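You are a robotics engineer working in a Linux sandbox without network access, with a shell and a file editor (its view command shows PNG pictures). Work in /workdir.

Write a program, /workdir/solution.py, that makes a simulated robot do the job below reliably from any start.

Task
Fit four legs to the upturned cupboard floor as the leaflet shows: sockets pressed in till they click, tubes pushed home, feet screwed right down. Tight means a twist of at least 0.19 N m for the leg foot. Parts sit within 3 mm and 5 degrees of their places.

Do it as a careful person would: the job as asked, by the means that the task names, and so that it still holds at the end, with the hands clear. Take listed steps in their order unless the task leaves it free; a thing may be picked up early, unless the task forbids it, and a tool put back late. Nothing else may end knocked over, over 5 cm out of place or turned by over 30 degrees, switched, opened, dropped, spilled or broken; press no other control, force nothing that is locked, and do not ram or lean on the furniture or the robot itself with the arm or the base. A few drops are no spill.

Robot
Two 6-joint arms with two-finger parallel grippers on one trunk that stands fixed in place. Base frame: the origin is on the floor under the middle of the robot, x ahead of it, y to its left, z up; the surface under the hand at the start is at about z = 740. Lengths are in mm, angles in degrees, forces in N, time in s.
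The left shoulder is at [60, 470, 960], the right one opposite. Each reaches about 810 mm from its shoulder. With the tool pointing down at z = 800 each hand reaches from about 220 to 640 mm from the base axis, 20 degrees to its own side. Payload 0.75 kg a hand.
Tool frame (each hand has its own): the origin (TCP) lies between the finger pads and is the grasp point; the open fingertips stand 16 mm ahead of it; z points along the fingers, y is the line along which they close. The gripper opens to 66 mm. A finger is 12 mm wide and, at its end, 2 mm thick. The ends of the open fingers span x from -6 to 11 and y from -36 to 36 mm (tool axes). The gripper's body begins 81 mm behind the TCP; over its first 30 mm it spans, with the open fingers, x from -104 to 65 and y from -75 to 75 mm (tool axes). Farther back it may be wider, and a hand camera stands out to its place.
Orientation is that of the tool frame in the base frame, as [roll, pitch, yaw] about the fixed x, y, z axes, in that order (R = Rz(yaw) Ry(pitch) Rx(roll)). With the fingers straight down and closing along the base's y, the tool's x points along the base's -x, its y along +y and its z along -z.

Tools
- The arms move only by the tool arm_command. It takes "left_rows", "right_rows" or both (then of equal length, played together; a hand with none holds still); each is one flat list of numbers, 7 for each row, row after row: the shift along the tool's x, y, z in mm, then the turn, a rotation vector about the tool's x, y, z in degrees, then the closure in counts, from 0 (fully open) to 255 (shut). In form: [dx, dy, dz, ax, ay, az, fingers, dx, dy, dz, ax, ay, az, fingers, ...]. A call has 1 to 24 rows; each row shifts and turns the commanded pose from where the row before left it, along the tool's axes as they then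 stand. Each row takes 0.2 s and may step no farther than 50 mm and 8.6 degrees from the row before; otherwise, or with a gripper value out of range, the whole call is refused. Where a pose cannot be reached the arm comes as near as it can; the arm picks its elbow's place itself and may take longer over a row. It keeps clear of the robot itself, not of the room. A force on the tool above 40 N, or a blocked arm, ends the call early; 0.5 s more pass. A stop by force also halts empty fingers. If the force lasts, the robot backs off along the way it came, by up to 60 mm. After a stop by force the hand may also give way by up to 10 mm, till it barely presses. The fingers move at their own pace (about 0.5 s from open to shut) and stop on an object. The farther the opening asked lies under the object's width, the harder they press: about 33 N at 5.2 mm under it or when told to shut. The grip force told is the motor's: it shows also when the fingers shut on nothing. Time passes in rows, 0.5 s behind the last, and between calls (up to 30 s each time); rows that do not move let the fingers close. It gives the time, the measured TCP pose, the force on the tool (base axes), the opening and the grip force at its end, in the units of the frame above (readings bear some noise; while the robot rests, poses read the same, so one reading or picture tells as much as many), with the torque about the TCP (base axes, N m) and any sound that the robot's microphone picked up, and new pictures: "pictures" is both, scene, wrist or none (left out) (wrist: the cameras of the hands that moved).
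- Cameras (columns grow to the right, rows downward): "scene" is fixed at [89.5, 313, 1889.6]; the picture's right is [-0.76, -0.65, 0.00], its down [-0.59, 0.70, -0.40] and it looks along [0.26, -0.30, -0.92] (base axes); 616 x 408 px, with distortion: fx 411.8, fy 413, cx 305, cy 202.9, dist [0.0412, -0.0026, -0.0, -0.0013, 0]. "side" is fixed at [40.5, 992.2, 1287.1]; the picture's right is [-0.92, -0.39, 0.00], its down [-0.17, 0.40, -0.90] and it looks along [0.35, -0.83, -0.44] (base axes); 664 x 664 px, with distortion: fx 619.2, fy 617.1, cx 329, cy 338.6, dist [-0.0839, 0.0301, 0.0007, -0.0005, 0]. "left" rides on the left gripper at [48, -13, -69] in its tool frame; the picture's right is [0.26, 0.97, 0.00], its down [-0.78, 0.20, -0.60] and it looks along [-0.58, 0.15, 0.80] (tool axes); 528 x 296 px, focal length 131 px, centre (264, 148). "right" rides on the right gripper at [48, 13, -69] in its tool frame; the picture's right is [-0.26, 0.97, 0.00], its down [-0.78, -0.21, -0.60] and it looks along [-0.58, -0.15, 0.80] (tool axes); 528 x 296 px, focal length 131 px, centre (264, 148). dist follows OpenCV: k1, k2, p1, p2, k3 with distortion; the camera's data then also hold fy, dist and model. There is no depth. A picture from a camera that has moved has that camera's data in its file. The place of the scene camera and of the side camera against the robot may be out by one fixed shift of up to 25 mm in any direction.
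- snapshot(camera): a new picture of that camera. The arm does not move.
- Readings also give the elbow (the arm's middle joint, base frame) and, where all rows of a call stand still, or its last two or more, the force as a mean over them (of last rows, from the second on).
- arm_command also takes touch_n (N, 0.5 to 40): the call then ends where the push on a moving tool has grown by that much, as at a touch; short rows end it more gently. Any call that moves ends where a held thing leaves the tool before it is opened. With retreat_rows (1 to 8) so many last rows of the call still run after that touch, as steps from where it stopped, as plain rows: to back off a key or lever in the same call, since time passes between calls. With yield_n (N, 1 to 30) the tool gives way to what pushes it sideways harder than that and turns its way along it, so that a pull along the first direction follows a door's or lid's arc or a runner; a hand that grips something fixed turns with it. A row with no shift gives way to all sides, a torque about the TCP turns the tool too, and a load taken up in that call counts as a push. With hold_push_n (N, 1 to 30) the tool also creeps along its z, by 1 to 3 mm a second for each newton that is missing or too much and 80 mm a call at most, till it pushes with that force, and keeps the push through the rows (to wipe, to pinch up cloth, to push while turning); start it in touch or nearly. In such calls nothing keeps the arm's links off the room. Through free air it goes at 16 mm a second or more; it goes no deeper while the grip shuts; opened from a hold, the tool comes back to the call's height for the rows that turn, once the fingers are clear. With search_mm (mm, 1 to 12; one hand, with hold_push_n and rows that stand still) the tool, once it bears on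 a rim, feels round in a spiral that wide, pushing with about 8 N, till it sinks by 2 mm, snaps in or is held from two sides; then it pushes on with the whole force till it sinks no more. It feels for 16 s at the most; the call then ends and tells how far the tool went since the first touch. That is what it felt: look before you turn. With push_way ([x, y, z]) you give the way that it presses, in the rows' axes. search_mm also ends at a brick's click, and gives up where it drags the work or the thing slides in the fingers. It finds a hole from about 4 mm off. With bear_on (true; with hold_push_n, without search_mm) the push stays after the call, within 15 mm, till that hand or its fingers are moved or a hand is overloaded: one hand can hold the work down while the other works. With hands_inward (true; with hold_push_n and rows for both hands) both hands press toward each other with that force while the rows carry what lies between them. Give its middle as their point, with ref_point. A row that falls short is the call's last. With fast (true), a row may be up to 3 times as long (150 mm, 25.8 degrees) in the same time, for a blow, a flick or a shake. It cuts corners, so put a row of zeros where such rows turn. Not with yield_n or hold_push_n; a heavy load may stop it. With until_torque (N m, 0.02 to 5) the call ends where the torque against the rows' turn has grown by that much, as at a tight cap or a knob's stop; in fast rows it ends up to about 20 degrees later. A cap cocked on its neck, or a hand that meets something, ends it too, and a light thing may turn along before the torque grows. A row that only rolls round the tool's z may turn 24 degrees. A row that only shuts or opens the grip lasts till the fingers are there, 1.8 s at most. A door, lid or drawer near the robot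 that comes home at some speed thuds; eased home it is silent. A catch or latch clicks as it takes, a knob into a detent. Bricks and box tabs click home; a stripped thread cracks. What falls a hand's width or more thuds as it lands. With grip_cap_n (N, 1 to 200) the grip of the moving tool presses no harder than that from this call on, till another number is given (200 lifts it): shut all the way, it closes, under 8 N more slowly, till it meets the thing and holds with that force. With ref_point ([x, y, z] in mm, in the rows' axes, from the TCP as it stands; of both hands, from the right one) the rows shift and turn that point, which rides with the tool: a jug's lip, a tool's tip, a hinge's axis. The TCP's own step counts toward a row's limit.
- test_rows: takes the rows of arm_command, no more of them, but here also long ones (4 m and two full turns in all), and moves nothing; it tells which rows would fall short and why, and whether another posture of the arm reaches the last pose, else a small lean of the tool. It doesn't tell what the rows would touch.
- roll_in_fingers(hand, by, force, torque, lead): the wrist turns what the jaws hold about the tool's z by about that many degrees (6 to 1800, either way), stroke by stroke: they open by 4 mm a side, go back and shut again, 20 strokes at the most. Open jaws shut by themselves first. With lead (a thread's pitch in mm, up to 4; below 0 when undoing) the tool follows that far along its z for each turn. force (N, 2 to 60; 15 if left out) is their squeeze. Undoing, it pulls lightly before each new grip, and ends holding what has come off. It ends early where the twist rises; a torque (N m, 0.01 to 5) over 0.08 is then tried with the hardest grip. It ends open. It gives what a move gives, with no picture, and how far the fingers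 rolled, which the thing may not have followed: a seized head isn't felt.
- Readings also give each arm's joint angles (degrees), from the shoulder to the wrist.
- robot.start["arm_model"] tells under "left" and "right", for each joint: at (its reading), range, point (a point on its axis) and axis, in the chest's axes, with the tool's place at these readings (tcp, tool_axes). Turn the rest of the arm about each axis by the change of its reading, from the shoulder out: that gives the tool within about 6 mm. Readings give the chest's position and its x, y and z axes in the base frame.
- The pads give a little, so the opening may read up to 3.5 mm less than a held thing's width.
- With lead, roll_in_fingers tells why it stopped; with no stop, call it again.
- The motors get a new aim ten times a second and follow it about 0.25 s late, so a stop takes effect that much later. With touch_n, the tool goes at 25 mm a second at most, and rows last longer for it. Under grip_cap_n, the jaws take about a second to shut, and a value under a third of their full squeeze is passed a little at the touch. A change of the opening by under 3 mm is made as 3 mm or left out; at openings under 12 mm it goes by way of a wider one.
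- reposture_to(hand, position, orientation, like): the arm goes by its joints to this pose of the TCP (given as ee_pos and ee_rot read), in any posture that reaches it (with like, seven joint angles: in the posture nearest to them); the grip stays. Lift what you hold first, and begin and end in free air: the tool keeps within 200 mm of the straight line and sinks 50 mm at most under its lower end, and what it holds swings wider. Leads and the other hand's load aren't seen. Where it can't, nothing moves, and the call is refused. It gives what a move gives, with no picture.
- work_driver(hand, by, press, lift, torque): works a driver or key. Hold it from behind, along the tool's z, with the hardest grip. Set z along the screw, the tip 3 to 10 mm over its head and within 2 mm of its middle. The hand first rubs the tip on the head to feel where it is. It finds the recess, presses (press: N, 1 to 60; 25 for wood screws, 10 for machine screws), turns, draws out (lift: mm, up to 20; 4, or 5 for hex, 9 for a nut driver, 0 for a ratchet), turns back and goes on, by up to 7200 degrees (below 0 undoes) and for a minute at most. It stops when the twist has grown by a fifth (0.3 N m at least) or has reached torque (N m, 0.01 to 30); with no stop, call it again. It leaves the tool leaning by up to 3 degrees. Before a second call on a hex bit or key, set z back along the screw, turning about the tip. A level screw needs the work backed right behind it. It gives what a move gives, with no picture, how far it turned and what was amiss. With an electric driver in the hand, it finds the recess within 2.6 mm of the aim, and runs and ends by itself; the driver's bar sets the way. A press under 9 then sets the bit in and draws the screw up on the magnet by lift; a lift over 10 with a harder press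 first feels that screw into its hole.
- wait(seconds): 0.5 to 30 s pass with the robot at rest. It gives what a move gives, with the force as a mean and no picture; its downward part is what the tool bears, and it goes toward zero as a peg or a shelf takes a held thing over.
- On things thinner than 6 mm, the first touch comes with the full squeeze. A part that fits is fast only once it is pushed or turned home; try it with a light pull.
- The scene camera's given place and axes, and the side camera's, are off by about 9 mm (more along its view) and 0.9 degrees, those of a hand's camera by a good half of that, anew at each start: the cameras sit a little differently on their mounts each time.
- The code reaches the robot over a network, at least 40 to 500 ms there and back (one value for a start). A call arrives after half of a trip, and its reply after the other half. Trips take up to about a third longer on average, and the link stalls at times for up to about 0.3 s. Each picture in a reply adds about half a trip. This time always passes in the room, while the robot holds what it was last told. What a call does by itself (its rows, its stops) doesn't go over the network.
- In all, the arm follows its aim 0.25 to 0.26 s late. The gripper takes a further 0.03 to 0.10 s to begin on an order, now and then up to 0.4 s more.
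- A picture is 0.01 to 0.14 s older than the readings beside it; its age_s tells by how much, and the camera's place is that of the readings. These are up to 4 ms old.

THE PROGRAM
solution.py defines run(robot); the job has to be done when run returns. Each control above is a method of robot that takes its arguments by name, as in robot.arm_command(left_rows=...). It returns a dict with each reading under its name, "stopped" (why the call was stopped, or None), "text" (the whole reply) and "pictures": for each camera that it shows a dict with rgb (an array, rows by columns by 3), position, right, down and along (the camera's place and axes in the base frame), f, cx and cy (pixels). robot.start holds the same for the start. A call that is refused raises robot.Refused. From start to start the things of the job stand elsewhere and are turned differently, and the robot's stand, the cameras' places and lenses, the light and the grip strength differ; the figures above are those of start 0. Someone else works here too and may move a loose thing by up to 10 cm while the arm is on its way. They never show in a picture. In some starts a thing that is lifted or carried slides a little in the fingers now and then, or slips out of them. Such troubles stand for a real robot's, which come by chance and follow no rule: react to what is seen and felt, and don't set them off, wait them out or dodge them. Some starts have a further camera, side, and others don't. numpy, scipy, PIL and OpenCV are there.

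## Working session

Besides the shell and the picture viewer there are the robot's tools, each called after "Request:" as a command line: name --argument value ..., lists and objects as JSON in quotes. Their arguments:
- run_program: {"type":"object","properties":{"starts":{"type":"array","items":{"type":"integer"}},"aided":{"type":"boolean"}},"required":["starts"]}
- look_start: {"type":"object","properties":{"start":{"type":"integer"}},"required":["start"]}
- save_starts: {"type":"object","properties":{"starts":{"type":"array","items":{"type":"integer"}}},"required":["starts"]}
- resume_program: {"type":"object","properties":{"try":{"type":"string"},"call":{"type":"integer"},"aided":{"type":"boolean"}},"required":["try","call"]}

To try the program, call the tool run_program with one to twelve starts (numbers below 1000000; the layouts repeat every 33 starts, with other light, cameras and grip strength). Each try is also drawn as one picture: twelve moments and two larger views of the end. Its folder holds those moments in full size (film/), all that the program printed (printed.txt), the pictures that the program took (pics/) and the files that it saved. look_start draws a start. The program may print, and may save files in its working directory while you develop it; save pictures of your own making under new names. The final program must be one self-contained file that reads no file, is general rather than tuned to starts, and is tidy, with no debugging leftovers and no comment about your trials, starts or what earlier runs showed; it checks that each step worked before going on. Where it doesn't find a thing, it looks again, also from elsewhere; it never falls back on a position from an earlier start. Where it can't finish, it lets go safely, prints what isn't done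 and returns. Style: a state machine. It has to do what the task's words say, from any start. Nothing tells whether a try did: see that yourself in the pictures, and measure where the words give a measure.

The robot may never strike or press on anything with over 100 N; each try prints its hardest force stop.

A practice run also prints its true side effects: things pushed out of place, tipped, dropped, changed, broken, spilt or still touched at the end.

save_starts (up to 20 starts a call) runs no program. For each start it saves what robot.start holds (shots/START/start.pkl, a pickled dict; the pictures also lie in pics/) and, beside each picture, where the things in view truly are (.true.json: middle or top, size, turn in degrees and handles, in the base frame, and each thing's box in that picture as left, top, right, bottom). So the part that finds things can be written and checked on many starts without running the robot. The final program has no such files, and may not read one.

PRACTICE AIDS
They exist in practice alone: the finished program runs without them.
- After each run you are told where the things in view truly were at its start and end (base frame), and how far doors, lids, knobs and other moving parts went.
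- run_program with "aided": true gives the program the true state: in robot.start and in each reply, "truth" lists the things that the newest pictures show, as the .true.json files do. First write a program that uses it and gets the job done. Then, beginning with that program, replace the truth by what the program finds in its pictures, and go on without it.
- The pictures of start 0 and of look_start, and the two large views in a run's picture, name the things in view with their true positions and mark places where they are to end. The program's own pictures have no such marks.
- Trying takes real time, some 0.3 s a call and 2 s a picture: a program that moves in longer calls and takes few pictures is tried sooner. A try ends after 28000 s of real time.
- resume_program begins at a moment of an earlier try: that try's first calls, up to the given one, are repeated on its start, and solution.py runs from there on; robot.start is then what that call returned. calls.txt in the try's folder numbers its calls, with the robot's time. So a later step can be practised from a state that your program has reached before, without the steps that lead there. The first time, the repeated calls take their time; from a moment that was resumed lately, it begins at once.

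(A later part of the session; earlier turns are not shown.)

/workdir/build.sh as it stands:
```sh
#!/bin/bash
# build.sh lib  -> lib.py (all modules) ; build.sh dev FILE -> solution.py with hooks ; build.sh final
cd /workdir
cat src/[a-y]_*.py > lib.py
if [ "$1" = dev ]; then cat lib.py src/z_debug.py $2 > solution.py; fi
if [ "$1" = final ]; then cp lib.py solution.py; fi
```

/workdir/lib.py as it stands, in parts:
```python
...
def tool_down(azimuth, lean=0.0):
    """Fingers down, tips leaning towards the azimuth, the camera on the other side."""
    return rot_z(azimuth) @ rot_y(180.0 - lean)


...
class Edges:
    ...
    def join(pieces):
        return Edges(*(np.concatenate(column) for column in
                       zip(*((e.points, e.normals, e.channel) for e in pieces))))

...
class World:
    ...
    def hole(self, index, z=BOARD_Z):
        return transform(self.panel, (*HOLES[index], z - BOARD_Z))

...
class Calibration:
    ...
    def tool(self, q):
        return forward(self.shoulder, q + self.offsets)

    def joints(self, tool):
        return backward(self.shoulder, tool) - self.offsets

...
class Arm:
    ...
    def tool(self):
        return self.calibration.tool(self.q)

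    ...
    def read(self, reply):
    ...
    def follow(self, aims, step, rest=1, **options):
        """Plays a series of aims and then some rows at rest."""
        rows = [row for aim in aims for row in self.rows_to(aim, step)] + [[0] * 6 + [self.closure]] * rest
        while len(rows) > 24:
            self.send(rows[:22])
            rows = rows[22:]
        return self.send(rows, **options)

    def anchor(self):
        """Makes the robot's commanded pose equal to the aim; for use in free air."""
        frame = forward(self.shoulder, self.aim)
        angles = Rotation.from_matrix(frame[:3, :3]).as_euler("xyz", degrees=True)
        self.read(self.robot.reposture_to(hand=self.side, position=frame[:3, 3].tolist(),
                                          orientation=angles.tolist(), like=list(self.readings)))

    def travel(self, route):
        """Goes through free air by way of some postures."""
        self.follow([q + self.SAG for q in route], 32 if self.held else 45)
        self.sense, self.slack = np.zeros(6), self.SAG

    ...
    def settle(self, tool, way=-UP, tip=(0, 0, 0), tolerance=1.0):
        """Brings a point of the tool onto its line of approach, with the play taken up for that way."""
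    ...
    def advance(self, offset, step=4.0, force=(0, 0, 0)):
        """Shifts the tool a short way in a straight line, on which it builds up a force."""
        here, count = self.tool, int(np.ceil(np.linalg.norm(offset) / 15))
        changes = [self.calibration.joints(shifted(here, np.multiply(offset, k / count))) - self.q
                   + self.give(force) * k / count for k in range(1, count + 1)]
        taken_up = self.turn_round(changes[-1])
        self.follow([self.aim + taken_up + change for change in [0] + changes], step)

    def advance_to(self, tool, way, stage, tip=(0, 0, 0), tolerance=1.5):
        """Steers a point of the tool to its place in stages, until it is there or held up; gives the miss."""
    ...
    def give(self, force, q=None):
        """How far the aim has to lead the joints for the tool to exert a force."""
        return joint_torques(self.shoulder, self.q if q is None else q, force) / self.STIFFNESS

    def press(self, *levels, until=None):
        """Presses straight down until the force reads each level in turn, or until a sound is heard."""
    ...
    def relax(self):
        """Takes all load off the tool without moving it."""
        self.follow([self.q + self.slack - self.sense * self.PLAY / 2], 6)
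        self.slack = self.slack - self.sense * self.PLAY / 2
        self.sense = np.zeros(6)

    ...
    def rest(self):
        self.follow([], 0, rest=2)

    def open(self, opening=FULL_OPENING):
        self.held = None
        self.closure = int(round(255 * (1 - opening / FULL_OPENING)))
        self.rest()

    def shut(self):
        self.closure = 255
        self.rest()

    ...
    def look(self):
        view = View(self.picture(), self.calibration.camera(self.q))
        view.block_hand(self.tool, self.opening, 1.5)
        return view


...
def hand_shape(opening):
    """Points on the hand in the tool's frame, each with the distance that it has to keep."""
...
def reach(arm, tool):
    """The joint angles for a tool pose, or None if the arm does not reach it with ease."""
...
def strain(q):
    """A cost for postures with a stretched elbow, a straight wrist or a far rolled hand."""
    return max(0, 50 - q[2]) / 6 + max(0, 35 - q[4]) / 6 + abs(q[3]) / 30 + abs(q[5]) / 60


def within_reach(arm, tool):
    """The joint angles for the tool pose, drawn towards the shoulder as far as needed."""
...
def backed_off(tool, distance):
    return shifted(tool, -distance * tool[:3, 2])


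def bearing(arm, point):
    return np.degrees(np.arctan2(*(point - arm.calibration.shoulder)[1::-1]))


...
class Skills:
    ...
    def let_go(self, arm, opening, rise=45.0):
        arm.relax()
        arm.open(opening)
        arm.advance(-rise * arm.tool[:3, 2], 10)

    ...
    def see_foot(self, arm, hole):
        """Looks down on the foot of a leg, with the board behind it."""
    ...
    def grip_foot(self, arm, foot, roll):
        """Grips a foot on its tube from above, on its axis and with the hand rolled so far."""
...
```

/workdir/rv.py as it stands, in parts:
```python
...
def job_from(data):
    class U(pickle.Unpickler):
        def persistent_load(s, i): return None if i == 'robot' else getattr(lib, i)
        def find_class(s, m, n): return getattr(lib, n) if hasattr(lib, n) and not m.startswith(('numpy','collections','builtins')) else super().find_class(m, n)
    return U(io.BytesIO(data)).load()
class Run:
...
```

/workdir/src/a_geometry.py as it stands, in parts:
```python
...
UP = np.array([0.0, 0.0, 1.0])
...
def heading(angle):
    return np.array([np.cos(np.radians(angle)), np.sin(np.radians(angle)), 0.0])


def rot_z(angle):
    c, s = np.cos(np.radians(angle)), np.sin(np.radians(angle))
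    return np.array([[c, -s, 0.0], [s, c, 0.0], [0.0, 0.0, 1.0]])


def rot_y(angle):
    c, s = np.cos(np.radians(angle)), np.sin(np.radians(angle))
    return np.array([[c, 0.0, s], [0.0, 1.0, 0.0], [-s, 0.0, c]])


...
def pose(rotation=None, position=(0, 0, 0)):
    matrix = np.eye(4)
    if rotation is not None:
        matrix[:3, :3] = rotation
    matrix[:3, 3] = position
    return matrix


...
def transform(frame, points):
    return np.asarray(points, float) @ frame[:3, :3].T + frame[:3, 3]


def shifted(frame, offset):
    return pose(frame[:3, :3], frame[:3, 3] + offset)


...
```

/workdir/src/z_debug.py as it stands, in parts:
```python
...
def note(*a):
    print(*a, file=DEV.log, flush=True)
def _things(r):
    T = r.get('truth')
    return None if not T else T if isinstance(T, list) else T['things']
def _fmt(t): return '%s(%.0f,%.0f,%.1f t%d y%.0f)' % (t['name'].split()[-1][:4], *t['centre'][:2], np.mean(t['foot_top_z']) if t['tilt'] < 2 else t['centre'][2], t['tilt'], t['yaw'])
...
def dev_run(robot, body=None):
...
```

```bash
cd /workdir; grep "####" runs/022_start0/printed.txt | cut -c1-110; grep -A0 "roll40\|roll60" runs/022_start0/printed.txt | cut -c1-140 | head -12; for r in 019 020 021; do echo "== $r"; awk '/^def main/{f=1} f' runs/${r}_start0/solution.py | tail -22 | cut -c1-180; grep "####" runs/${r}_start0/printed.txt | cut -c1-120 | head -24; done
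```

```text
#### push side -0.4 rad 2.7 Fz 33.8 Mz 0.00 q6 -119 rel -32 tilt 0 0 [361.0, 220.0, 878.0] 
#### T 0.08 side -0.7 rad -4.2 Fz 1.6 Mz -0.12 q6 -100 rel -40 tilt 1 0 [362.0, 220.0, 878.0] stopped in row 5
#### push side -0.1 rad 2.2 Fz 31.5 Mz -0.04 q6 -101 rel -40 tilt 1 0 [361.0, 220.0, 878.0] 
#### T 0.12 side -0.2 rad -3.9 Fz 2.3 Mz -0.14 q6 -87 rel -41 tilt 1 0 [361.0, 220.0, 878.0] stopped in row 4 
#### push side -0.2 rad -0.3 Fz 32.9 Mz -0.07 q6 -88 rel -40 tilt 1 0 [361.0, 220.0, 878.0] 
#### T 0.16 side 0.3 rad -3.9 Fz 1.2 Mz -0.15 q6 -75 rel -41 tilt 1 0 [361.0, 220.0, 878.0] stopped in row 4 (
#### push side 0.1 rad -0.8 Fz 32.2 Mz -0.06 q6 -75 rel -41 tilt 1 0 [361.0, 220.0, 878.0] 
#### T 0.19 side 0.0 rad -3.3 Fz 35.7 Mz 0.20 q6 -36 rel -43 tilt 1 0 [362.0, 220.0, 877.0] 
#### push side 0.0 rad -3.3 Fz 35.7 Mz 0.20 q6 -36 rel -43 tilt 1 0 [362.0, 220.0, 877.0] 
#### T 0.22 side 0.5 rad -2.7 Fz 33.4 Mz 0.09 q6 4 rel -43 tilt 1 0 [362.0, 220.0, 877.0] 
#### push side 0.5 rad -2.7 Fz 33.4 Mz 0.09 q6 4 rel -43 tilt 1 0 [362.0, 220.0, 877.0] 
#### T 0.26 side 0.7 rad -3.4 Fz 33.5 Mz 0.12 q6 44 rel -43 tilt 1 0 [361.0, 219.0, 877.0] 
#### tilt 3 side 0.5 rad 0.8 Fz 0.2 Mz -0.06 q6 -123 rel -43 tilt 6 2 [349.0, 229.0, 880.0] 
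#### push side 1.5 rad 6.7 Fz 31.2 Mz -0.16 q6 -124 rel -43 tilt 5 2 [352.0, 229.0, 878.0] 
#### turn T 0.26 side 0.2 rad -1.3 Fz 1.7 Mz -0.13 q6 -114 rel -45 tilt 5 2 [355.0, 230.0, 879.0] stopped in r
#### up side 2.1 rad 7.2 Fz 0.1 Mz -0.12 q6 -115 rel -45 tilt 6 2 [354.0, 233.0, 879.0] 
#### tilt 5 side 1.4 rad 0.1 Fz -0.2 Mz -0.08 q6 -126 rel -46 tilt 6 2 [342.0, 219.0, 880.0] 
#### push side 2.9 rad 6.9 Fz 30.2 Mz 0.01 q6 -126 rel -45 tilt 3 2 [348.0, 223.0, 878.0] 
#### turn T 0.30 side 2.3 rad 6.8 Fz 20.6 Mz 0.18 q6 -67 rel -45 tilt 2 1 [347.0, 221.0, 878.0] 
#### up side -1.1 rad 6.1 Fz -1.3 Mz -0.09 q6 -68 rel -46 tilt 1 1 [344.0, 224.0, 882.0] 
#### tilt 7 side 0.7 rad 2.8 Fz -0.1 Mz -0.07 q6 -129 rel -45 tilt 6 1 [339.0, 216.0, 879.0] 
#### push side 1.1 rad 0.6 Fz 31.7 Mz 0.01 q6 -129 rel -45 tilt 5 1 [340.0, 216.0, 878.0] 
#### turn T 0.34 side 2.5 rad 7.5 Fz 24.6 Mz 0.14 q6 -70 rel -45 tilt 3 1 [342.0, 219.0, 878.0] 
#### up side -0.2 rad 6.8 Fz -0.3 Mz 0.00 q6 -70 rel -45 tilt 1 1 [344.0, 226.0, 881.0] 
3 l roll40 t339 P 360.7 218.6 894.9 z -0.1 -0.5 F -3.7 2.2 1.6 M -0.05 -0.13 -0.12 q6 -100.2 e6 21.4 gap 53.8 stopped in row 5 (left hand): 
--
6 l roll40 t345 P 360.2 218.7 894.8 z -0.3 -0.4 F -3.1 2.4 2.3 M -0.04 -0.10 -0.14 q6 -87.4 e6 27.2 gap 53.8 stopped in row 4 (left hand): t
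--
9 l roll40 t351 P 359.7 218.9 894.7 z -0.4 -0.3 F -2.8 2.7 1.2 M -0.06 -0.11 -0.15 q6 -74.7 e6 27.3 gap 53.8 stopped in row 4 (left hand): t
--
12 l roll40 t360 P 360.2 220.8 894.1 z -0.4 -0.0 F -2.5 2.1 35.7 M -0.07 -0.12 0.20 q6 -35.8 e6 1.2 gap 53.8  
--
13 l roll40 t364 P 360.7 222.1 894.0 z -0.4 -0.0 F -1.7 2.1 33.4 M 0.09 -0.17 0.09 q6 4.4 e6 0.9 gap 53.8  
--
14 l roll40 t367 P 361.2 222.8 894.0 z -0.3 0.1 F -2.2 2.7 33.5 M 0.00 0.00 0.12 q6 44.2 e6 1.1 gap 53.8  
--
== 019
def main(robot):
    a=Arm(robot,'left'); b=Arm(robot,'right'); W=dict(pictures='both'); a.g=0
    s,L=pickle.load(open('/workdir/runs/016_start0/log.pkl','rb'))
    a.cmd=(L[-1][2],L[-1][3]); a.roll(-125); a.grip(255)
    az=66.4; u=np.array([np.cos(np.radians(az)),np.sin(np.radians(az)),0]); c=np.array([361.5,221,822])
    def mv(p,R,**kw):
        p0,R0=b.cmd; p,R=fk(b.S,b.tik(p,R)); n=int(max(np.linalg.norm(p-p0)/25,np.linalg.norm(lg(R0.T@R))/6))+1
        b.rows([(p0+(p-p0)*(i+1)/n,R0@rv(lg(R0.T@R)*(i+1)/n)) for i in range(n)],**kw)
    b.go(c-u*220+[0,0,110],down(az,30),**W); mv(c-u*90+[0,0,25],down(az,62),**W); mv(c-u*45+[0,0,10],down(az,64)); mv(c-u*20+[0,0,5],down(az,64)); mv(c+u*3,down(az,64),**W); b.grip
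    def rep():
        f,t=near(a.r,'foot',a.p),near(a.r,'tube',a.p); print('#### Mz %.2f e6 %.2f rel %d tube %d'%(a.M[2],ik(a.S,*a.cmd)[5]-a.q[5],(f['yaw']-t['yaw']+180)%360-180,t['yaw']),a.F)
    W=dict(pictures='wrist')
    for i in range(4): a.roll(1.5,**W); rep()
    for i in range(12): a.roll(-3,**W); rep()
    a.press(33,**W)
    for i in range(12): a.roll(3,**W); rep()
#### Mz 0.21 e6 1.03 rel -43 tube -138 [ 2.90 -2.40  1.10]
#### Mz 0.23 e6 0.91 rel -43 tube -140 [-2.00  2.70 -0.20]
#### Mz 0.26 e6 1.41 rel -43 tube -141 [ 1.50  0.60  1.30]
#### Mz 0.26 e6 1.35 rel -43 tube -142 [ 1.40  1.30  3.30]
#### Mz -0.09 e6 0.08 rel -43 tube -141 [-2.60  3.60  0.30]
#### Mz -0.07 e6 0.17 rel -43 tube -138 [-2.10  3.50  0.00]
#### Mz -0.13 e6 0.15 rel -43 tube -135 [-2.70  3.20 -0.30]
#### Mz -0.12 e6 -0.20 rel -43 tube -132 [-3.10  3.90  0.10]
#### Mz -0.10 e6 -0.24 rel -43 tube -129 [-3.10  4.30 -0.30]
#### Mz -0.13 e6 -0.19 rel -43 tube -126 [-3.10  3.40  0.00]
#### Mz -0.15 e6 -0.38 rel -43 tube -123 [-1.60  1.50  0.30]
#### Mz -0.14 e6 -0.08 rel -43 tube -120 [-0.90  1.70  0.60]
#### Mz -0.14 e6 -0.12 rel -43 tube -117 [-1.20  1.80  1.20]
#### Mz -0.13 e6 -0.36 rel -43 tube -114 [-0.60  0.80  1.50]
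#### Mz -0.12 e6 -0.17 rel -43 tube -111 [-1.90  1.60 -0.20]
#### Mz -0.10 e6 -0.14 rel -43 tube -108 [-1.20  2.10  0.10]
#### Mz 0.07 e6 1.05 rel -43 tube -110 [ 3.30 -2.20 23.90]
#### Mz 0.04 e6 1.02 rel -43 tube -113 [ 2.10 -1.60 24.40]
#### Mz 0.11 e6 0.86 rel -43 tube -116 [-2.20  1.70 20.70]
#### Mz 0.09 e6 0.86 rel -43 tube -119 [ 1.20 -2.40 23.80]
#### Mz 0.06 e6 0.87 rel -43 tube -122 [ 1.00 -2.00 24.10]
#### Mz 0.11 e6 0.90 rel -43 tube -125 [-1.40  0.10 22.90]
#### Mz 0.05 e6 0.98 rel -43 tube -128 [ 2.60 -1.20 23.90]
#### Mz 0.09 e6 1.07 rel -43 tube -131 [ 0.80 -1.40 21.90]
== 020
    a=Arm(robot,'left'); W=dict(pictures='wrist'); a.g=255
    s,L=pickle.load(open('/workdir/runs/011_start0/log.pkl','rb'))
    a.cmd=(L[7][2],L[7][3])
    r=a.p-a.S; t=np.array([r[1],-r[0],0]); t/=np.linalg.norm(t); rad=np.array([-t[1],t[0],0])
    def rep(tag=''):
        f,u,k=near(a.r,'foot',a.p),near(a.r,'tube',a.p),near(a.r,'sock',a.p); print('#### %s side %.1f rad %.1f Fz %.1f Mz %.2f q6 %.0f rel %d tilt %d %d'%(tag,-a.F@t,a.F@rad,a.F[2
    a.press(49,**W); rep('push')
    a.roll(60,step=5,**W); rep('slow')
    a.roll(120,step=23.9,**W); rep('quick')
    try:
        a.roll(-180,step=23.9,**W); rep('back')
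        a.roll(230,step=58,fast=True,**W); rep('fast')
        a.roll(-230,step=58,fast=True,**W); rep('fast back')
    except robot.Refused as e:
        print('####',e); return
    a.press(-39); p0,R0=a.true(); q0=a.q.copy(); c=np.array([361,221,772.])
    for th in (6,9,12):
        a.roll(-120-a.q[5]); qc=ik(a.S,*a.cmd); p0,R0=a.true(); D=rv(np.cross([0,0,1],t)*th); d=a.tik(c+D@(p0-c),D@R0)-a.q
        a.goq(qc+d,step=6,**W); rep('tilt %d'%th); a.press(37,**W); rep('push')
        for i in range(4): a.roll(15,step=5,**W); rep('turn')
        for i in range(2): a.roll(-30,step=5,**W); rep('undo')
        a.press(-37); a.goq(qc,step=6,**W); rep('up')
#### push side -0.2 rad -1.7 Fz 31.0 Mz -0.01 q6 -119 rel -32 tilt 0 0 [361.0, 221.0, 878.0] 
#### slow side -0.3 rad 2.7 Fz 35.7 Mz 0.11 q6 -60 rel -42 tilt 1 0 [362.0, 220.0, 877.0] 
#### quick side 0.7 rad -2.6 Fz 35.1 Mz 0.13 q6 60 rel -43 tilt 1 0 [361.0, 219.0, 878.0] 
#### back side -0.1 rad -0.2 Fz 31.7 Mz -0.14 q6 -119 rel -44 tilt 0 0 [361.0, 220.0, 878.0] 
#### row 1 steps farther than a row can; nothing moved
== 021
def main(robot):
    a=Arm(robot,'left'); W=dict(pictures='wrist'); a.g=255
    s,L=pickle.load(open('/workdir/runs/011_start0/log.pkl','rb'))
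    a.cmd=(L[7][2],L[7][3]); out=[]
    def rel():
        a.rows([],'look',**W); f,u=near(a.r,'foot',a.p),near(a.r,'tube',a.p); return (f['yaw']-u['yaw']+180)%360-180
    def sweep(tag,d,n):
        rec=[]
        for i in range(n): a.roll(d); rec.append((a.q[5],a.M[2],ik(a.S,*a.cmd)[5]-a.q[5]))
        out.append((tag,np.array(rec),rel()))
    a.roll(-22); sweep('fwd',3,15); sweep('back',-3,15)
    a.grip(0); a.roll(-3); a.roll(3); sweep('free fwd',3,15); sweep('free back',-3,15); a.grip(255)
    a.press(36); sweep('push fwd',3,15); sweep('push back',-3,15); a.press(-36)
    a.grip(0); a.roll(45); a.grip(255); sweep('fwd2',3,15); sweep('back2',-3,15)
    a.grip(0); a.roll(-3); a.roll(3); sweep('free fwd2',3,15); sweep('free back2',-3,15)
    pickle.dump(out,open('out.pkl','wb'))
```

```bash
cd /workdir; awk '/^class Arm/{f=1} f' runs/019_start0/solution.py | cut -c1-330 | head -60; wc -l runs/019_start0/calls.txt; head -2 runs/019_start0/calls.txt; grep -n -i "resum\|repeat" runs/019_start0/calls.txt | head -3; grep -v "^      " runs/019_start0/printed.txt | head -12 | cut -c1-170;  tail -42 runs/019_start0/calls.txt | head -16
```

```text
class Arm:
    def __init__(s,robot,h):
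        s.robot=robot; s.h=h; s.S=np.array([60,470 if h=='left' else -470,960.]); s.read(robot.start); s.cmd=(s.p,s.R); s.g=0; s.dir=np.zeros(6)
        s.dq=np.array([-.5,-.13,.63,1.77,-1.02,.23]) if h=='left' else np.array([-.59,0,.19,1.48,1.66,-2.92]); s.sh=np.array([0,-.8,0]) if h=='left' else np.array([6.4,-1,0])
    def read(s,r):
        s.r=r; h=s.h; s.p=np.array(r[h+'_ee_pos']); s.R=rot(r[h+'_ee_rot']); s.q=ik(s.S,s.p,s.R); s.F=np.array(r.get(h+'_mean force',r[h+'_wrist_force'])); s.M=np.array(r[h+'_moment'])
    def true(s): return fk(s.S+s.sh,s.q+s.dq)
    def tik(s,p,R): return ik(s.S+s.sh,np.array(p,float),R)-s.dq
    def note(s,r,tag):
        s.read(r); LOG.append((s.h,tag,s.cmd[0].copy(),s.cmd[1].copy(),r)); p,R=s.true()
        print(len(LOG),s.h[0],tag,'t%.0f'%r['time'],'P %.1f %.1f %.1f z %.1f %.1f F %.1f %.1f %.1f M %.2f %.2f %.2f'%(*p,*np.degrees(R[:2,2]),*s.F,*s.M),'q6 %.1f e6 %.1f'%(s.q[5],ik(s.S,*s.cmd)[5]-s.q[5]),'gap',r[s.h+'_finger_gap'],(r['stopped'] or '')[:400],
              [l for l in r['text'].split('\n') if not l.startswith(('left_','right_','chest','time','left joints','right joints','truth','stop'))] or '')
        if r['stopped']: s.anchor()
        T=r.get('truth',[]); T=T if isinstance(T,list) else T['things']
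        if r.get('pictures'): print('     ',' | '.join('%s %d,%d,%d y%d t%d %d-%d'%(t['name'].split()[-1][:4],*t['centre'],t['yaw'],t['tilt'],*t['foot_top_z']) for t in T if np.linalg.norm((np.array(t['centre'])-p)[:2])<50 or 'panel' in t['name']))
        return r
    def rows(s,poses,tag='',still=1,**kw):
        rows=[]
        for p,R in poses:
            s.dir=np.clip(s.dir+(ik(s.S,p,R)-ik(s.S,*s.cmd))/DB,-1,1); p0,R0=s.cmd; rows.append([*(R0.T@(p-p0)),*lg(R0.T@R),s.g]); s.cmd=(p,R)
        rows+=[[0]*6+[s.g]]*still
        while len(rows)>24:
            s.robot.arm_command(**{s.h+'_rows':[float(x) for x in np.ravel(rows[:24])]}); rows=rows[24:]; LOG.append(None)
        return s.note(s.robot.arm_command(**{s.h+'_rows':[float(x) for x in np.ravel(rows)]},**kw),tag)
    def goq(s,q,tag='',step=35,**kw):
        q0=ik(s.S,*s.cmd); n=1
        while True:
            P=[fk(s.S,q0+(q-q0)*i/n) for i in range(n+1)]
            if all(np.linalg.norm(a[0]-b[0])<step and np.linalg.norm(lg(a[1].T@b[1]))<8.4 for a,b in zip(P,P[1:])): break
            n+=1
        return s.rows(P[1:],tag,**kw)
    def go(s,p,R,tag='',**kw): return s.goq(s.tik(p,R),tag,**kw)
    def line(s,d,tag='',step=20,**kw):
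        p,R=s.cmd; d=np.array(d,float); n=int(np.ceil(np.linalg.norm(d)/step)) or 1
        return s.rows([(p+d*(i+1)/n,R) for i in range(n)],tag,**kw)
    def grip(s,g,tag='grip',**kw):
        s.g=g; return s.rows([],tag,still=2,**kw)
    def repost(s,p,R):
        s.cmd=fk(s.S,s.tik(p,R))
        return s.note(s.robot.reposture_to(hand=s.h,position=[float(x) for x in s.cmd[0]],orientation=[float(x) for x in Ro.from_matrix(s.cmd[1]).as_euler('xyz',degrees=True)]),'repost')
    def exact(s,p,R,n=2,**kw):
        qt=s.tik(p,R); up=s.tik(np.array(p)+[0,0,15],R)-qt+np.array([1.,0,0,1,0,1]); qc=qt.copy()
        for i in range(n+1):
            s.goq(qc+up,'up',still=0) if i==0 else None
            s.rows([fk(s.S,qc+up*k) for k in (.5,1,1,.6,.3,.1,0)],'exact',**(kw if i==n else {})); qc=qc+qt-s.q
    def anchor(s): s.cmd=(s.p,s.R); s.dir=np.zeros(6)
    def fine(s,p,R,n=4,tag='fine',**kw):
        qt=s.tik(p,R)
        for i in range(n):
            e=qt-s.q; pt,Rt=s.true()
            if np.linalg.norm(pt-p)<.6 and np.linalg.norm(lg(Rt.T@R))<.5: break
            act=abs(e)>np.array([.04,.05,.06,.15,.1,.3]); sg=np.sign(e)
            s.goq(ik(s.S,*s.cmd)+act*(e+(sg-s.dir)*DB),tag,step=12,still=1)
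        if kw: s.rows([],tag,**kw)
    def appr(s,p,R,n=4,tol=.7,**kw):
        p=np.array(p,float); qt=s.tik(p,R); up=s.tik(p+[0,0,10],R)-qt; up=np.where(up<0,-1,1)*np.maximum(abs(up),np.array([.6,1.8,1.4,.6,.9,.8]))
        qc=ik(s.S,*s.cmd)+qt-s.q
        s.goq(qc+up,'pre',still=0)
        for i in range(n):
            s.rows([fk(s.S,qc+up*k) for k in ((.6,1,1) if i else ())+(.7,.45,.25,.1,0)],'appr')
253 runs/019_start0/calls.txt
1 2.2 s arm_command
2 5.3 s arm_command
1 l roll-125 t377 P 360.3 218.9 894.4 z -0.2 -0.2 F -0.6 1.7 0.8 M 0.03 0.04 -0.14 q6 -105.8 e6 0.0 gap 65.8  
2 l grip t378 P 360.3 219.1 894.5 z -0.1 -0.2 F -2.3 1.7 0.3 M -0.07 -0.16 0.05 q6 -106.3 e6 0.5 gap 54.4  
3 r  t382 P 272.2 16.2 928.2 z 11.8 25.3 F -3.8 -8.3 -0.7 M 0.06 -0.03 -0.01 q6 5.2 e6 -0.9 gap 66.0  
4 r  t384 P 313.3 95.9 869.7 z 18.7 40.2 F -1.6 -8.4 3.6 M -0.13 0.01 0.00 q6 26.5 e6 -26.6 gap 66.0  ["right hand out of reach, approached as far as the arm can: row 5 (
5 r  t386 P 330.4 133.8 846.7 z 19.4 41.3 F -0.5 -8.1 4.2 M 0.00 -0.01 0.02 q6 28.5 e6 -29.9 gap 66.0  
6 r  t387 P 338.2 154.8 836.3 z 19.4 41.4 F -2.8 -10.9 2.9 M 0.09 -0.01 0.01 q6 17.9 e6 -27.8 gap 66.0  
7 r  t388 P 345.7 175.0 825.0 z 18.7 41.5 F -5.6 -14.4 2.9 M 0.34 -0.16 -0.05 q6 7.7 e6 5.4 gap 66.0  
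8 r grip t390 P 345.9 175.8 825.2 z 18.6 41.6 F -4.6 -12.3 2.3 M 0.36 -0.23 -0.03 q6 6.5 e6 6.6 gap 0.0  
9 l roll1 t391 P 361.6 220.2 894.6 z -0.3 -0.2 F 2.9 -2.4 1.1 M -0.19 0.54 0.21 q6 -105.3 e6 1.0 gap 54.4  
#### Mz 0.21 e6 1.03 rel -43 tube -138 [ 2.90 -2.40  1.10]
10 l roll1 t392 P 361.5 220.6 894.6 z -0.3 -0.1 F -2.0 2.7 -0.2 M -0.48 0.22 0.23 q6 -103.7 e6 0.9 gap 54.4  
#### Mz 0.23 e6 0.91 rel -43 tube -140 [-2.00  2.70 -0.20]
212 368.0 s arm_command
213 369.2 s arm_command
214 371.1 s arm_command
215 373.1 s arm_command
216 374.5 s arm_command
217 376.9 s arm_command
218 378.2 s arm_command
219 382.3 s arm_command
220 384.3 s arm_command
221 385.8 s arm_command
222 387.1 s arm_command
223 388.1 s arm_command
224 389.8 s arm_command
225 391.1 s arm_command
226 392.3 s arm_command
227 393.5 s arm_command
```

```bash
cd /workdir; cat > t26.py <<'E'
from rv import *
run = Run('033_start0')
for c, n, d in run.states:
    if n == 'SCREW':
        j = job_from(d)
        if j.hole in j.world.seated: print(c, j.arm.side, j.hole, j.world.hole(j.hole).round(), j.world.strokes[j.hole])
job = run.job(900); L, R = job.arms; best = []
for x, y, lean, az in itertools.product((300, 360), (20, 80), (0, 10, 20, 30), (-90, -60)):
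    tl = pose(tool_down(az, lean) @ rot_z(0), (x, y, 1080))
    if reach(L, tl) is None: continue
    for roll in (-90, -45, 0, 45, 90):
        t = tl @ pose(rot_z(roll)); 
        if reach(L, t) is None or abs(reach(L, t)[5]) > 100: continue
        part = t @ pose(rot_y(180), (0, 0, 115))
        for spin, pitch in itertools.product(range(0, 360, 15), (60, 70, 80)):
            tr = part @ pose(tool_down(spin, pitch)); q = reach(R, tr)
            if q is None or reach(R, backed_off(tr, 70)) is None: continue
            A = np.vstack([transform(t @ pose(rot_z(r)), hand_shape(56)[:, :3]) for r in (-30, 0, 30, 60)]); B = transform(tr, hand_shape(50)[:, :3])
            gap = np.linalg.norm(A[:, None] - B[None], axis=-1).min()
            best.append((round(min(gap, 30) - lean / 3 - strain(q), 1), round(gap), x, y, lean, az, roll, spin, pitch, q.round().tolist()))
for b in sorted(best)[::-1][:5]: print(b)
E
OMP_NUM_THREADS=1 python3 t26.py; cat d4.py
```

```text
719 right 3 [457. -74. 758.] 4
772 right 3 [457. -73. 758.] 5
947 left 2 [462. 220. 758.] 4
989 left 2 [462. 220. 758.] 6
1029 left 2 [462. 220. 758.] 8
1166 right 1 [288. -72. 758.] 4
1300 left 0 [291. 216. 758.] 4
(np.float64(17.5), 22, 360, 80, 0, -90, -45, 165, 80, [45.0, 49.0, 63.0, 84.0, 72.0, -106.0])
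(np.float64(17.2), 22, 300, 80, 0, -90, -45, 165, 80, [49.0, 41.0, 79.0, 89.0, 67.0, -114.0])
(np.float64(17.0), 22, 360, 80, 0, -60, 0, 165, 80, [47.0, 40.0, 81.0, 96.0, 57.0, -116.0])
(np.float64(17.0), 22, 300, 80, 0, -60, 90, 165, 80, [86.0, 40.0, 80.0, -93.0, 66.0, 123.0])
(np.float64(16.9), 22, 360, 80, 0, -60, 90, 165, 80, [79.0, 42.0, 77.0, -95.0, 60.0, 122.0])
def touch(sk, arm, p, roll=0):
    tool = pose(tool_down(bearing(arm, p)) @ rot_z(roll), p + UP * FINGERTIP_Z)
    if not sk.planner.easiest(arm, [[shifted(tool, UP * 12)]], 3): return
    sk.go(arm, shifted(tool, UP * 30)); arm.settle(shifted(tool, UP * 25), tolerance=3); arm.look()
    arm.advance(UP * (tool[2, 3] - 7 - arm.tool[2, 3]), 3); arm.press(6); z1 = arm.tool[2, 3]; f1 = arm.force[2]; arm.press(12); z2 = arm.tool[2, 3]; arm.look()
    note('#### %s floor %d r %.0f roll %d err %.1f (%.0f N) %.1f (%.0f N)' % (arm.side, p[2], distance_from(arm, p), roll, z1 - tool[2, 3], f1, z2 - tool[2, 3], arm.force[2]))
    arm.relax(); arm.advance(UP * 35, 10)
def body(job, state):
    job.step(State.PREPARE); w = job.world; sk = job.skills
    for arm in job.arms:
        arm.open(3.0)
        for x, y, roll in ((-100, 180, 0), (-50, 110, 0), (-50, 110, 120), (-50, 110, -120), (-90, 20, 0), (30, 150, 0)):
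            touch(sk, arm, transform(w.panel, (x, y * arm.sign - 10 * (arm.sign < 0) * -1, 0)), roll)
        spots, rooms = job.planner.free_spots(standing('tube', 0, 0, 0), False, ())
        for r in (290, 420, 550):
            k = np.argmin(np.abs(distance_from(arm, spots) - r) + 2 * np.maximum(0, 85 - rooms)); touch(sk, arm, spots[k])
        park(arm, job.planner)
def run(robot): dev_run(robot, body)
```

```bash
cd /workdir; cat > d5.py <<'E'
RESUME = ('033_start0', 947, 'SCREW')
def body(job, state):
    L, R = job.arms; sk, w = job.skills, job.world
    L.open(); foot = sk.see_foot(L, 2); sk.grip_foot(L, foot, -30)
    L.advance(UP * 45, 8)
    tl = pose(tool_down(-90, 0) @ rot_z(-45), (360, 80, 1080))
    L.travel([within_reach(L, shifted(L.tool, UP * 130)), L.calibration.joints(tl)]); L.anchor(); L.settle(tl, tolerance=2)
    part = L.tool @ pose(rot_y(180), (0, 0, 112)); tr = part @ pose(tool_down(165, 80))
    R.anchor(); R.open()
    R.travel([R.calibration.joints(backed_off(tr, 130))]); R.anchor(); R.look()
    R.travel([R.calibration.joints(backed_off(tr, 50))]); R.settle(backed_off(tr, 40), tr[:3, 2], tolerance=2); R.look()
    R.advance_to(tr, tr[:3, 2], 12.0); R.look(); R.shut(); R.rest(); R.look(); L.relax(); R.relax()
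    out = []
    def rep(tag):
        r = L.robot.arm_command(left_rows=[0.] * 6 + [255.], right_rows=[0.] * 6 + [255.], pictures='wrist'); L.read(r); R.read(r)
        T = {t['name'].split()[-1]: t for t in _things(r) if t['centre'][2] > 930}
        rel = (T['foot']['yaw'] - T['tube']['yaw']) % 360 if 'foot' in T and 'tube' in T else -1
        note('####', tag, 'q6 %.1f e6 %.2f ML %.3f MR %.3f rel %d tube %s tilt %s' % (L.q[5], L.aim[5] - L.q[5], r['left_moment'][2], r['right_moment'][2], rel, T.get('tube', {}).get('yaw'), T.get('tube', {}).get('tilt')), L.force, r.get('heard', ''))
        return r['left_moment'][2]
    rep('start')
    for k in range(10): L.roll(-3); rep('undo')
    for k in range(45):
        L.roll(2)
        if abs(rep('do')) > 0.8: break
    for k in range(14): L.roll(-2); rep('undo')
def run(robot): dev_run(robot, body)
E
./build.sh dev d5.py
```

```text
(no output)
```

Request:
resume_program --try "033_start0" --call 947 --aided true

```text
start 0: the program ran to its end; ended at 1889 s after 154 calls; force stops 1, the hardest at 40 N; side effects: leg foot2 is still touched; leg tube3 is still touched; picture: runs/034_start0/film.png
truly, at the start (base frame, mm): leg tube middle [370.0, -288.0, 800.0], turned -32.0 degrees; leg tube middle [438.0, -185.0, 800.0], turned 93.0 degrees; leg tube middle [513.0, -230.0, 800.0], turned -90.0 degrees; leg tube middle [687.0, -216.0, 800.0], turned 116.0 degrees; leg socket middle [337.0, 345.0, 763.0], turned -90.0 degrees; leg foot middle [551.0, 469.0, 760.0], turned -7.0 degrees; leg socket middle [425.0, 345.0, 763.0], turned -90.0 degrees; leg foot middle [520.0, 565.0, 760.0], turned -49.0 degrees; leg socket middle [513.0, 345.0, 763.0], turned -90.0 degrees; leg foot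 middle [315.0, -378.0, 760.0], turned 99.0 degrees; leg socket middle [758.0, 349.0, 760.0], turned 98.0 degrees; leg foot middle [531.0, -339.0, 760.0], turned -80.0 degrees; cupboard floor panel middle [460.0, 59.0, 758.0], turned -90.0 degrees
truly, at the end (base frame, mm): leg tube middle [286.0, -75.0, 823.0], turned -2.0 degrees; leg tube middle [456.0, -75.0, 823.0], turned 11.0 degrees; leg tube middle [360.0, 75.0, 1011.0], turned -30.0 degrees; leg tube middle [286.0, 215.0, 823.0], turned 157.0 degrees; leg socket middle [287.0, 215.0, 766.0], turned -141.0 degrees; leg foot middle [636.0, 469.0, 760.0], turned -6.0 degrees; leg socket middle [457.0, 215.0, 765.0], turned 150.0 degrees; leg foot middle [358.0, 77.0, 1067.0], turned -66.0 degrees; leg socket middle [456.0, -75.0, 765.0], turned -61.0 degrees; leg foot middle [315.0, -378.0, 760.0], turned 99.0 degrees; leg socket middle [286.0, -75.0, 765.0], turned 147.0 degrees; leg foot middle [456.0, -75.0, 878.0], turned -134.0 degrees; cupboard floor panel middle [371.0, 59.0, 758.0], turned -90.0 degrees
end t1889 calls 1101 legs [2, 2, 3, 3]
```

```bash
cd /workdir; grep "####" runs/034_start0/log.txt | cut -c6-120; grep -n "stopped\|shut" runs/034_start0/log.txt | cut -c1-200
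```

```text
start q6 -9.1 e6 0.02 ML 0.070 MR -0.130 rel 323 tube -22.0 tilt 0 [-4.9  9.4 -8.2] 
undo q6 -11.7 e6 -0.37 ML -0.160 MR 0.010 rel 325 tube -22.0 tilt 0 [-2.1  6.4 -5.0] 
undo q6 -14.8 e6 -0.25 ML -0.080 MR 0.000 rel 328 tube -22.0 tilt 0 [-0.1  3.4 -2.6] 
undo q6 -17.6 e6 -0.45 ML -0.120 MR 0.010 rel 331 tube -22.0 tilt 0 [ 0.3  2.6 -1.9] 
undo q6 -20.6 e6 -0.46 ML -0.150 MR 0.050 rel 334 tube -22.0 tilt 1 [ 8.3 -7.2  4.9] 
undo q6 -23.6 e6 -0.45 ML -0.100 MR 0.020 rel 337 tube -22.0 tilt 1 [ 1.3  1.1 -1.3] 
undo q6 -26.6 e6 -0.45 ML -0.130 MR 0.050 rel 340 tube -22.0 tilt 1 [ 4.3 -2.8  1.6] 
undo q6 -29.6 e6 -0.44 ML -0.150 MR -0.020 rel 343 tube -22.0 tilt 1 [ 1.6  0.9 -1.2] 
undo q6 -32.5 e6 -0.52 ML -0.090 MR -0.030 rel 346 tube -22.0 tilt 0 [ -8.7  13.5 -11.1] 
undo q6 -35.6 e6 -0.41 ML -0.160 MR 0.020 rel 349 tube -22.0 tilt 0 [ 0.2  2.6 -1.6] 
undo q6 -38.5 e6 -0.54 ML -0.130 MR 0.050 rel 352 tube -22.0 tilt 1 [ 5.8 -4.1  3.8] 
do q6 -37.5 e6 0.44 ML 0.170 MR -0.010 rel 351 tube -22.0 tilt 1 [ 9.2 -8.8  6.7] 
do q6 -35.5 e6 0.49 ML 0.150 MR -0.040 rel 350 tube -22.0 tilt 1 [10.0 -9.6  7.7] 
do q6 -33.6 e6 0.59 ML 0.140 MR -0.030 rel 348 tube -22.0 tilt 1 [-6.5 10.4 -9.1] 
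do q6 -31.7 e6 0.61 ML 0.110 MR 0.010 rel 346 tube -22.0 tilt 1 [-3.8  6.7 -5.1] 
do q6 -29.7 e6 0.60 ML 0.190 MR -0.070 rel 344 tube -22.0 tilt 1 [-6.6 10.5 -8.2] 
do q6 -27.7 e6 0.61 ML 0.170 MR -0.050 rel 342 tube -22.0 tilt 1 [-6.8 10.7 -7.8] 
do q6 -25.5 e6 0.50 ML 0.170 MR -0.060 rel 340 tube -22.0 tilt 1 [-1.0  3.5 -1.9] 
do q6 -23.4 e6 0.40 ML 0.120 MR -0.060 rel 338 tube -22.0 tilt 1 [-1.2  3.4 -2.0] 
do q6 -21.4 e6 0.35 ML 0.100 MR 0.000 rel 336 tube -22.0 tilt 1 [ 7.4 -6.9  5.8] 
do q6 -19.4 e6 0.37 ML 0.100 MR -0.010 rel 334 tube -22.0 tilt 1 [ 2.0 -0.3  0.2] 
do q6 -17.4 e6 0.36 ML 0.130 MR -0.020 rel 332 tube -22.0 tilt 1 [ 3.3 -1.9  1.7] 
do q6 -15.4 e6 0.34 ML 0.120 MR 0.010 rel 330 tube -22.0 tilt 1 [ 7.9 -8.0  6.5] 
do q6 -13.4 e6 0.32 ML 0.130 MR 0.010 rel 328 tube -22.0 tilt 1 [ 4.9 -3.5  2.1] 
do q6 -11.5 e6 0.43 ML 0.210 MR 0.040 rel 326 tube -22.0 tilt 1 [ 7.3 -7.3  4.5] 
do q6 -9.6 e6 0.52 ML 0.200 MR 0.000 rel 324 tube -22.0 tilt 1 [ 7.3 -7.1  4.5] 
do q6 -7.7 e6 0.61 ML 0.260 MR -0.020 rel 322 tube -22.0 tilt 1 [ 7.3 -6.9  4.7] 
do q6 -5.7 e6 0.70 ML 0.240 MR -0.080 rel 320 tube -22.0 tilt 1 [ 6.9 -6.2  4.3] 
do q6 -3.7 e6 0.69 ML 0.310 MR -0.070 rel 318 tube -22.0 tilt 1 [ 6.2 -5.4  3.5] 
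do q6 -1.9 e6 0.88 ML 0.270 MR -0.090 rel 317 tube -22.0 tilt 1 [-1.7  4.5 -3.7] 
do q6 0.3 e6 0.66 ML 0.350 MR -0.090 rel 314 tube -22.0 tilt 1 [-2.8  4.6 -4.5] 
do q6 2.3 e6 0.65 ML 0.360 MR -0.150 rel 313 tube -22.0 tilt 1 [-1.0  3.7 -3.3] 
do q6 4.3 e6 0.63 ML 0.380 MR -0.120 rel 311 tube -22.0 tilt 1 [ 6.7 -6.9  4.3] 
do q6 5.9 e6 1.03 ML 0.380 MR -0.170 rel 309 tube -22.0 tilt 1 [-2.5  5.1 -4.8] 
do q6 8.1 e6 0.82 ML 0.410 MR -0.180 rel 307 tube -22.0 tilt 1 [-2.5  5.1 -4.6] 
do q6 9.9 e6 1.01 ML 0.420 MR -0.220 rel 305 tube -22.0 tilt 1 [-3.2  5.5 -5.2] 
do q6 11.7 e6 1.21 ML 0.460 MR -0.200 rel 303 tube -22.0 tilt 1 [-2.5  4.7 -4.6] 
do q6 14.0 e6 1.00 ML 0.450 MR -0.240 rel 301 tube -22.0 tilt 1 [ 2.7 -1.2  0.4] 
do q6 15.9 e6 1.09 ML 0.440 MR -0.260 rel 299 tube -22.0 tilt 1 [ 2.0 -1.2  0.6] 
do q6 18.1 e6 0.88 ML 0.550 MR -0.430 rel 299 tube -24.0 tilt 2 [ 2.0 -0.8  0.1] 
do q6 19.5 e6 1.44 ML 0.700 MR -0.540 rel 299 tube -25.0 tilt 2 [ -8.6  13.0 -10.7] 
do q6 21.5 e6 1.48 ML 0.780 MR -0.520 rel 299 tube -27.0 tilt 2 [ 6.3 -6.8  4.5] 
do q6 23.5 e6 1.46 ML 0.670 MR -0.620 rel 299 tube -29.0 tilt 3 [-0.6  2.3 -2.3] 
do q6 25.5 e6 1.44 ML 0.810 MR -0.620 rel 300 tube -31.0 tilt 3 [ -8.7  12.2 -10.1] 
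undo q6 25.2 e6 -0.29 ML -0.100 MR -0.090 rel 300 tube -31.0 tilt 3 [ 8.4 -6.4  5.3] 
undo q6 24.0 e6 -1.03 ML -0.450 MR 0.270 rel 300 tube -30.0 tilt 3 [-0.9  5.3 -3.7] 
undo q6 21.8 e6 -0.88 ML -0.450 MR 0.260 rel 302 tube -30.0 tilt 3 [ 8.3 -6.5  6.2] 
undo q6 20.0 e6 -1.06 ML -0.480 MR 0.260 rel 304 tube -30.0 tilt 3 [ 8.6 -6.7  6.3] 
undo q6 18.1 e6 -1.14 ML -0.460 MR 0.270 rel 306 tube -30.0 tilt 3 [ 8.8 -6.5  6.5] 
undo q6 15.8 e6 -0.82 ML -0.390 MR 0.280 rel 308 tube -30.0 tilt 3 [-0.5  5.4 -3.0] 
undo q6 13.9 e6 -0.90 ML -0.390 MR 0.300 rel 310 tube -30.0 tilt 3 [ 0.3  4.0 -2.1] 
undo q6 11.7 e6 -0.75 ML -0.310 MR 0.260 rel 312 tube -30.0 tilt 3 [-1.7  6.0 -2.7] 
undo q6 9.7 e6 -0.76 ML -0.340 MR 0.240 rel 314 tube -30.0 tilt 3 [2.6 1.1 1.8] 
undo q6 7.7 e6 -0.76 ML -0.280 MR 0.240 rel 316 tube -30.0 tilt 3 [ 3.9 -1.1  3.0] 
undo q6 5.6 e6 -0.66 ML -0.290 MR 0.230 rel 318 tube -30.0 tilt 3 [ 5.8 -3.4  4.6] 
undo q6 3.4 e6 -0.47 ML -0.240 MR 0.280 rel 320 tube -30.0 tilt 3 [ 4.6 -1.3  1.9] 
undo q6 1.6 e6 -0.60 ML -0.270 MR 0.180 rel 322 tube -30.0 tilt 3 [-2.2  6.8 -2.6] 
undo q6 -0.2 e6 -0.80 ML -0.200 MR 0.170 rel 324 tube -30.0 tilt 3 [-5.2 10.4 -6.1] 
16: 961 1713.9 l rest<shut                  P  460.9  220.6 892.6 z  -0.2   0.2 q6  -32 F  -1.7   0.6   2.5 M  0.11 e [ 0.0 -0.6  0.0  0.1 -0.2 -0.1] g 53.3  
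40: 982 1749.7 r rest<shut                  P  361.2   80.4 964.1 z -28.4  48.7 q6 -106 F  -8.2  -8.3   1.0 M -0.19 e [ 0.1 -0.8 -0.6  0.8 -0.2 -0.2] g 27.6  
```

```bash
cd /workdir; cat > d6.py <<'E'
RESUME = ('033_start0', 947, 'SCREW')
def rep(L, tag, ref=[]):
    r = L.follow([], 0, pictures='wrist')
    T = {t['name'].split()[-1]: t for t in _things(r) if np.linalg.norm((np.array(t['centre']) - L.tool[:3, 3])[:2]) < 40 or 'panel' in t['name']}
    rel = (T['foot']['yaw'] - T['tube']['yaw']) % 360 if 'foot' in T and 'tube' in T else np.nan
    if not ref: ref.append(rel - 24)
    t = np.cross(UP, heading(bearing(L, L.tool[:3, 3])))
    note('#### %-10s d %.0f q6 %.0f z %.1f side %.1f Fz %.1f M %.2f' % (tag, (rel - ref[0] + 180) % 360 - 180, L.q[5], L.tool[2, 3], -L.force @ t, L.force[2], r[L.side + '_moment'][2]), ' '.join(_fmt(T[k]) for k in ('socket', 'tube', 'panel') if k in T), L.sound or '')
def body(job, state):
    L = job.arm; sk, w = job.skills, job.world
    L.open(); foot = sk.see_foot(L, job.hole); sk.grip_foot(L, foot, -150); rep(L, 'start'); L.sound = None
    L.press(22, 32); rep(L, 'press'); L.roll(45); rep(L, 'roll')
    t = np.cross(UP, heading(bearing(L, L.tool[:3, 3])))
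    for k in range(4):
        L.follow(np.linspace(L.aim, L.aim + L.give(3.0 * t), 3)[1:], 6, rest=2); L.slack = L.slack + L.give(3.0 * t) * 0; rep(L, 'side %d' % (3 * k + 3))
        L.roll(45); rep(L, 'roll')
    L.follow(np.linspace(L.aim, L.aim - L.give(12.0 * t), 5)[1:], 6, rest=2); rep(L, 'back')
    sk.let_go(L, 66, 36.); rep(L, 'end')
def run(robot): dev_run(robot, body)
E
./build.sh dev d6.py
```

```text
(no output)
```

Request:
resume_program --try "033_start0" --call 947 --aided true

```text
start 0: the program ran to its end; ended at 1755 s after 43 calls; force stops 0; side effects: none; picture: runs/035_start0/film.png
truly, at the start (base frame, mm): leg tube middle [370.0, -288.0, 800.0], turned -32.0 degrees; leg tube middle [438.0, -185.0, 800.0], turned 93.0 degrees; leg tube middle [513.0, -230.0, 800.0], turned -90.0 degrees; leg tube middle [687.0, -216.0, 800.0], turned 116.0 degrees; leg socket middle [337.0, 345.0, 763.0], turned -90.0 degrees; leg foot middle [551.0, 469.0, 760.0], turned -7.0 degrees; leg socket middle [425.0, 345.0, 763.0], turned -90.0 degrees; leg foot middle [520.0, 565.0, 760.0], turned -49.0 degrees; leg socket middle [513.0, 345.0, 763.0], turned -90.0 degrees; leg foot middle [315.0, -378.0, 760.0], turned 99.0 degrees; leg socket middle [758.0, 349.0, 760.0], turned 98.0 degrees; leg foot middle [531.0, -339.0, 760.0], turned -80.0 degrees; cupboard floor panel middle [460.0, 59.0, 758.0], turned -90.0 degrees
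truly, at the end (base frame, mm): leg tube middle [286.0, -75.0, 823.0], turned -2.0 degrees; leg tube middle [456.0, -75.0, 823.0], turned 11.0 degrees; leg tube middle [459.0, 221.0, 826.0], turned -178.0 degrees; leg tube middle [286.0, 215.0, 823.0], turned 157.0 degrees; leg socket middle [287.0, 215.0, 766.0], turned -141.0 degrees; leg foot middle [636.0, 469.0, 760.0], turned -6.0 degrees; leg socket middle [457.0, 216.0, 768.0], turned 126.0 degrees; leg foot middle [461.0, 226.0, 880.0], turned 122.0 degrees; leg socket middle [456.0, -75.0, 765.0], turned -61.0 degrees; leg foot middle [315.0, -378.0, 760.0], turned 99.0 degrees; leg socket middle [286.0, -75.0, 765.0], turned 147.0 degrees; leg foot middle [456.0, -75.0, 878.0], turned -134.0 degrees; cupboard floor panel middle [371.0, 59.0, 758.0], turned -90.0 degrees; leaflet middle [800.0, 78.0, 873.0], turned -82.0 degrees
end t1754 calls 990 legs [2, 2, 3, 3]
```

```bash
cd /workdir; grep "####\|Trace\|Stopped" runs/035_start0/log.txt | cut -c6-190
```

```text
start      d 24 q6 -152 z 892.9 side 0.3 Fz 2.9 M 0.05 sock(457,215,765.5 t0 y150) tube(456,215,823.0 t0 y20) pane(371,59,758.0 t0 y-90) snap
press      d 24 q6 -151 z 891.8 side 0.7 Fz 31.7 M 0.08 sock(457,215,765.5 t0 y150) tube(456,215,822.5 t0 y20) pane(371,59,758.0 t0 y-90) 
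roll       d 18 q6 -107 z 891.9 side 0.3 Fz 30.3 M 0.10 sock(457,215,765.5 t0 y150) tube(456,216,822.5 t1 y-18) pane(371,59,758.0 t0 y-90) 
side 3     d 18 q6 -106 z 891.7 side 2.1 Fz 30.3 M 0.01 sock(457,215,765.5 t0 y150) tube(457,216,822.5 t1 y-18) pane(371,59,758.0 t0 y-90) 
roll       d 15 q6 -61 z 891.3 side 2.7 Fz 28.2 M 0.11 sock(457,215,765.5 t0 y149) tube(457,216,822.5 t1 y-60) pane(371,59,758.0 t0 y-90) 
side 6     d 15 q6 -61 z 891.2 side 4.5 Fz 29.0 M 0.08 sock(457,215,765.5 t0 y149) tube(457,217,822.5 t1 y-60) pane(371,59,758.0 t0 y-90) 
roll       d 15 q6 -17 z 891.2 side 5.3 Fz 29.1 M 0.10 sock(457,215,765.5 t0 y149) tube(457,217,823.0 t2 y-104) pane(371,59,758.0 t0 y-90) 
side 9     d 14 q6 -16 z 891.0 side 7.9 Fz 30.9 M 0.01 sock(457,215,765.5 t1 y149) tube(457,217,823.0 t2 y-104) pane(371,59,758.0 t0 y-90) 
roll       d 15 q6 29 z 890.5 side 6.1 Fz 31.1 M 0.14 sock(457,215,765.0 t1 y149) tube(457,219,823.0 t5 y-149) pane(371,59,758.0 t0 y-90) 
side 12    d 15 q6 29 z 889.3 side 7.3 Fz 30.0 M -0.01 sock(457,215,765.5 t1 y149) tube(458,222,823.0 t7 y-148) pane(371,59,758.0 t0 y-90) 
roll       d 2 q6 73 z 888.2 side 3.3 Fz 25.6 M 0.23 sock(458,217,769.0 t8 y126) tube(464,229,826.0 t15 y-177) pane(371,59,758.0 t0 y-90) 
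back       d 1 q6 73 z 888.1 side -4.0 Fz 27.9 M -0.06 sock(457,217,768.0 t6 y126) tube(461,224,825.0 t9 y-178) pane(371,59,758.0 t0 y-90) 
end        d 1 q6 73 z 926.1 side -0.7 Fz -4.5 M -0.07 sock(457,216,768.0 t5 y126) tube(459,221,826.0 t5 y-178) pane(371,59,758.0 t0 y-90) 
```

```bash
cd /workdir; python3 - <<'E'
s=open('d6.py').read()
s=s[:s.index('def body')]+'''def body(job, state):
    L = job.arm; sk, w = job.skills, job.world
    L.open(); foot = sk.see_foot(L, job.hole); sk.grip_foot(L, foot, -150); rep(L, 'start'); L.sound = None
    for rate in (2, 4, 6, 8, 11):
        L.press(22, 30); L.roll(20); rep(L, 'roll')
        try: L.follow([L.aim + k * (L.give(-UP * rate) + (0, 0, 0, 0, 0, 8)) for k in range(1, 2 + 24 // rate)], 50)
        except Stopped as e: note('####', str(e)[:100])
        rep(L, 'rate %d' % rate)
        if L.q[5] > 60: sk.let_go(L, 66, 36.); foot = sk.see_foot(L, job.hole); sk.grip_foot(L, foot, -150)
    sk.let_go(L, 66, 36.); rep(L, 'end')
def run(robot): dev_run(robot, body)
'''
open('d7.py','w').write(s)
E
./build.sh dev d7.py
```

```text
(no output)
```

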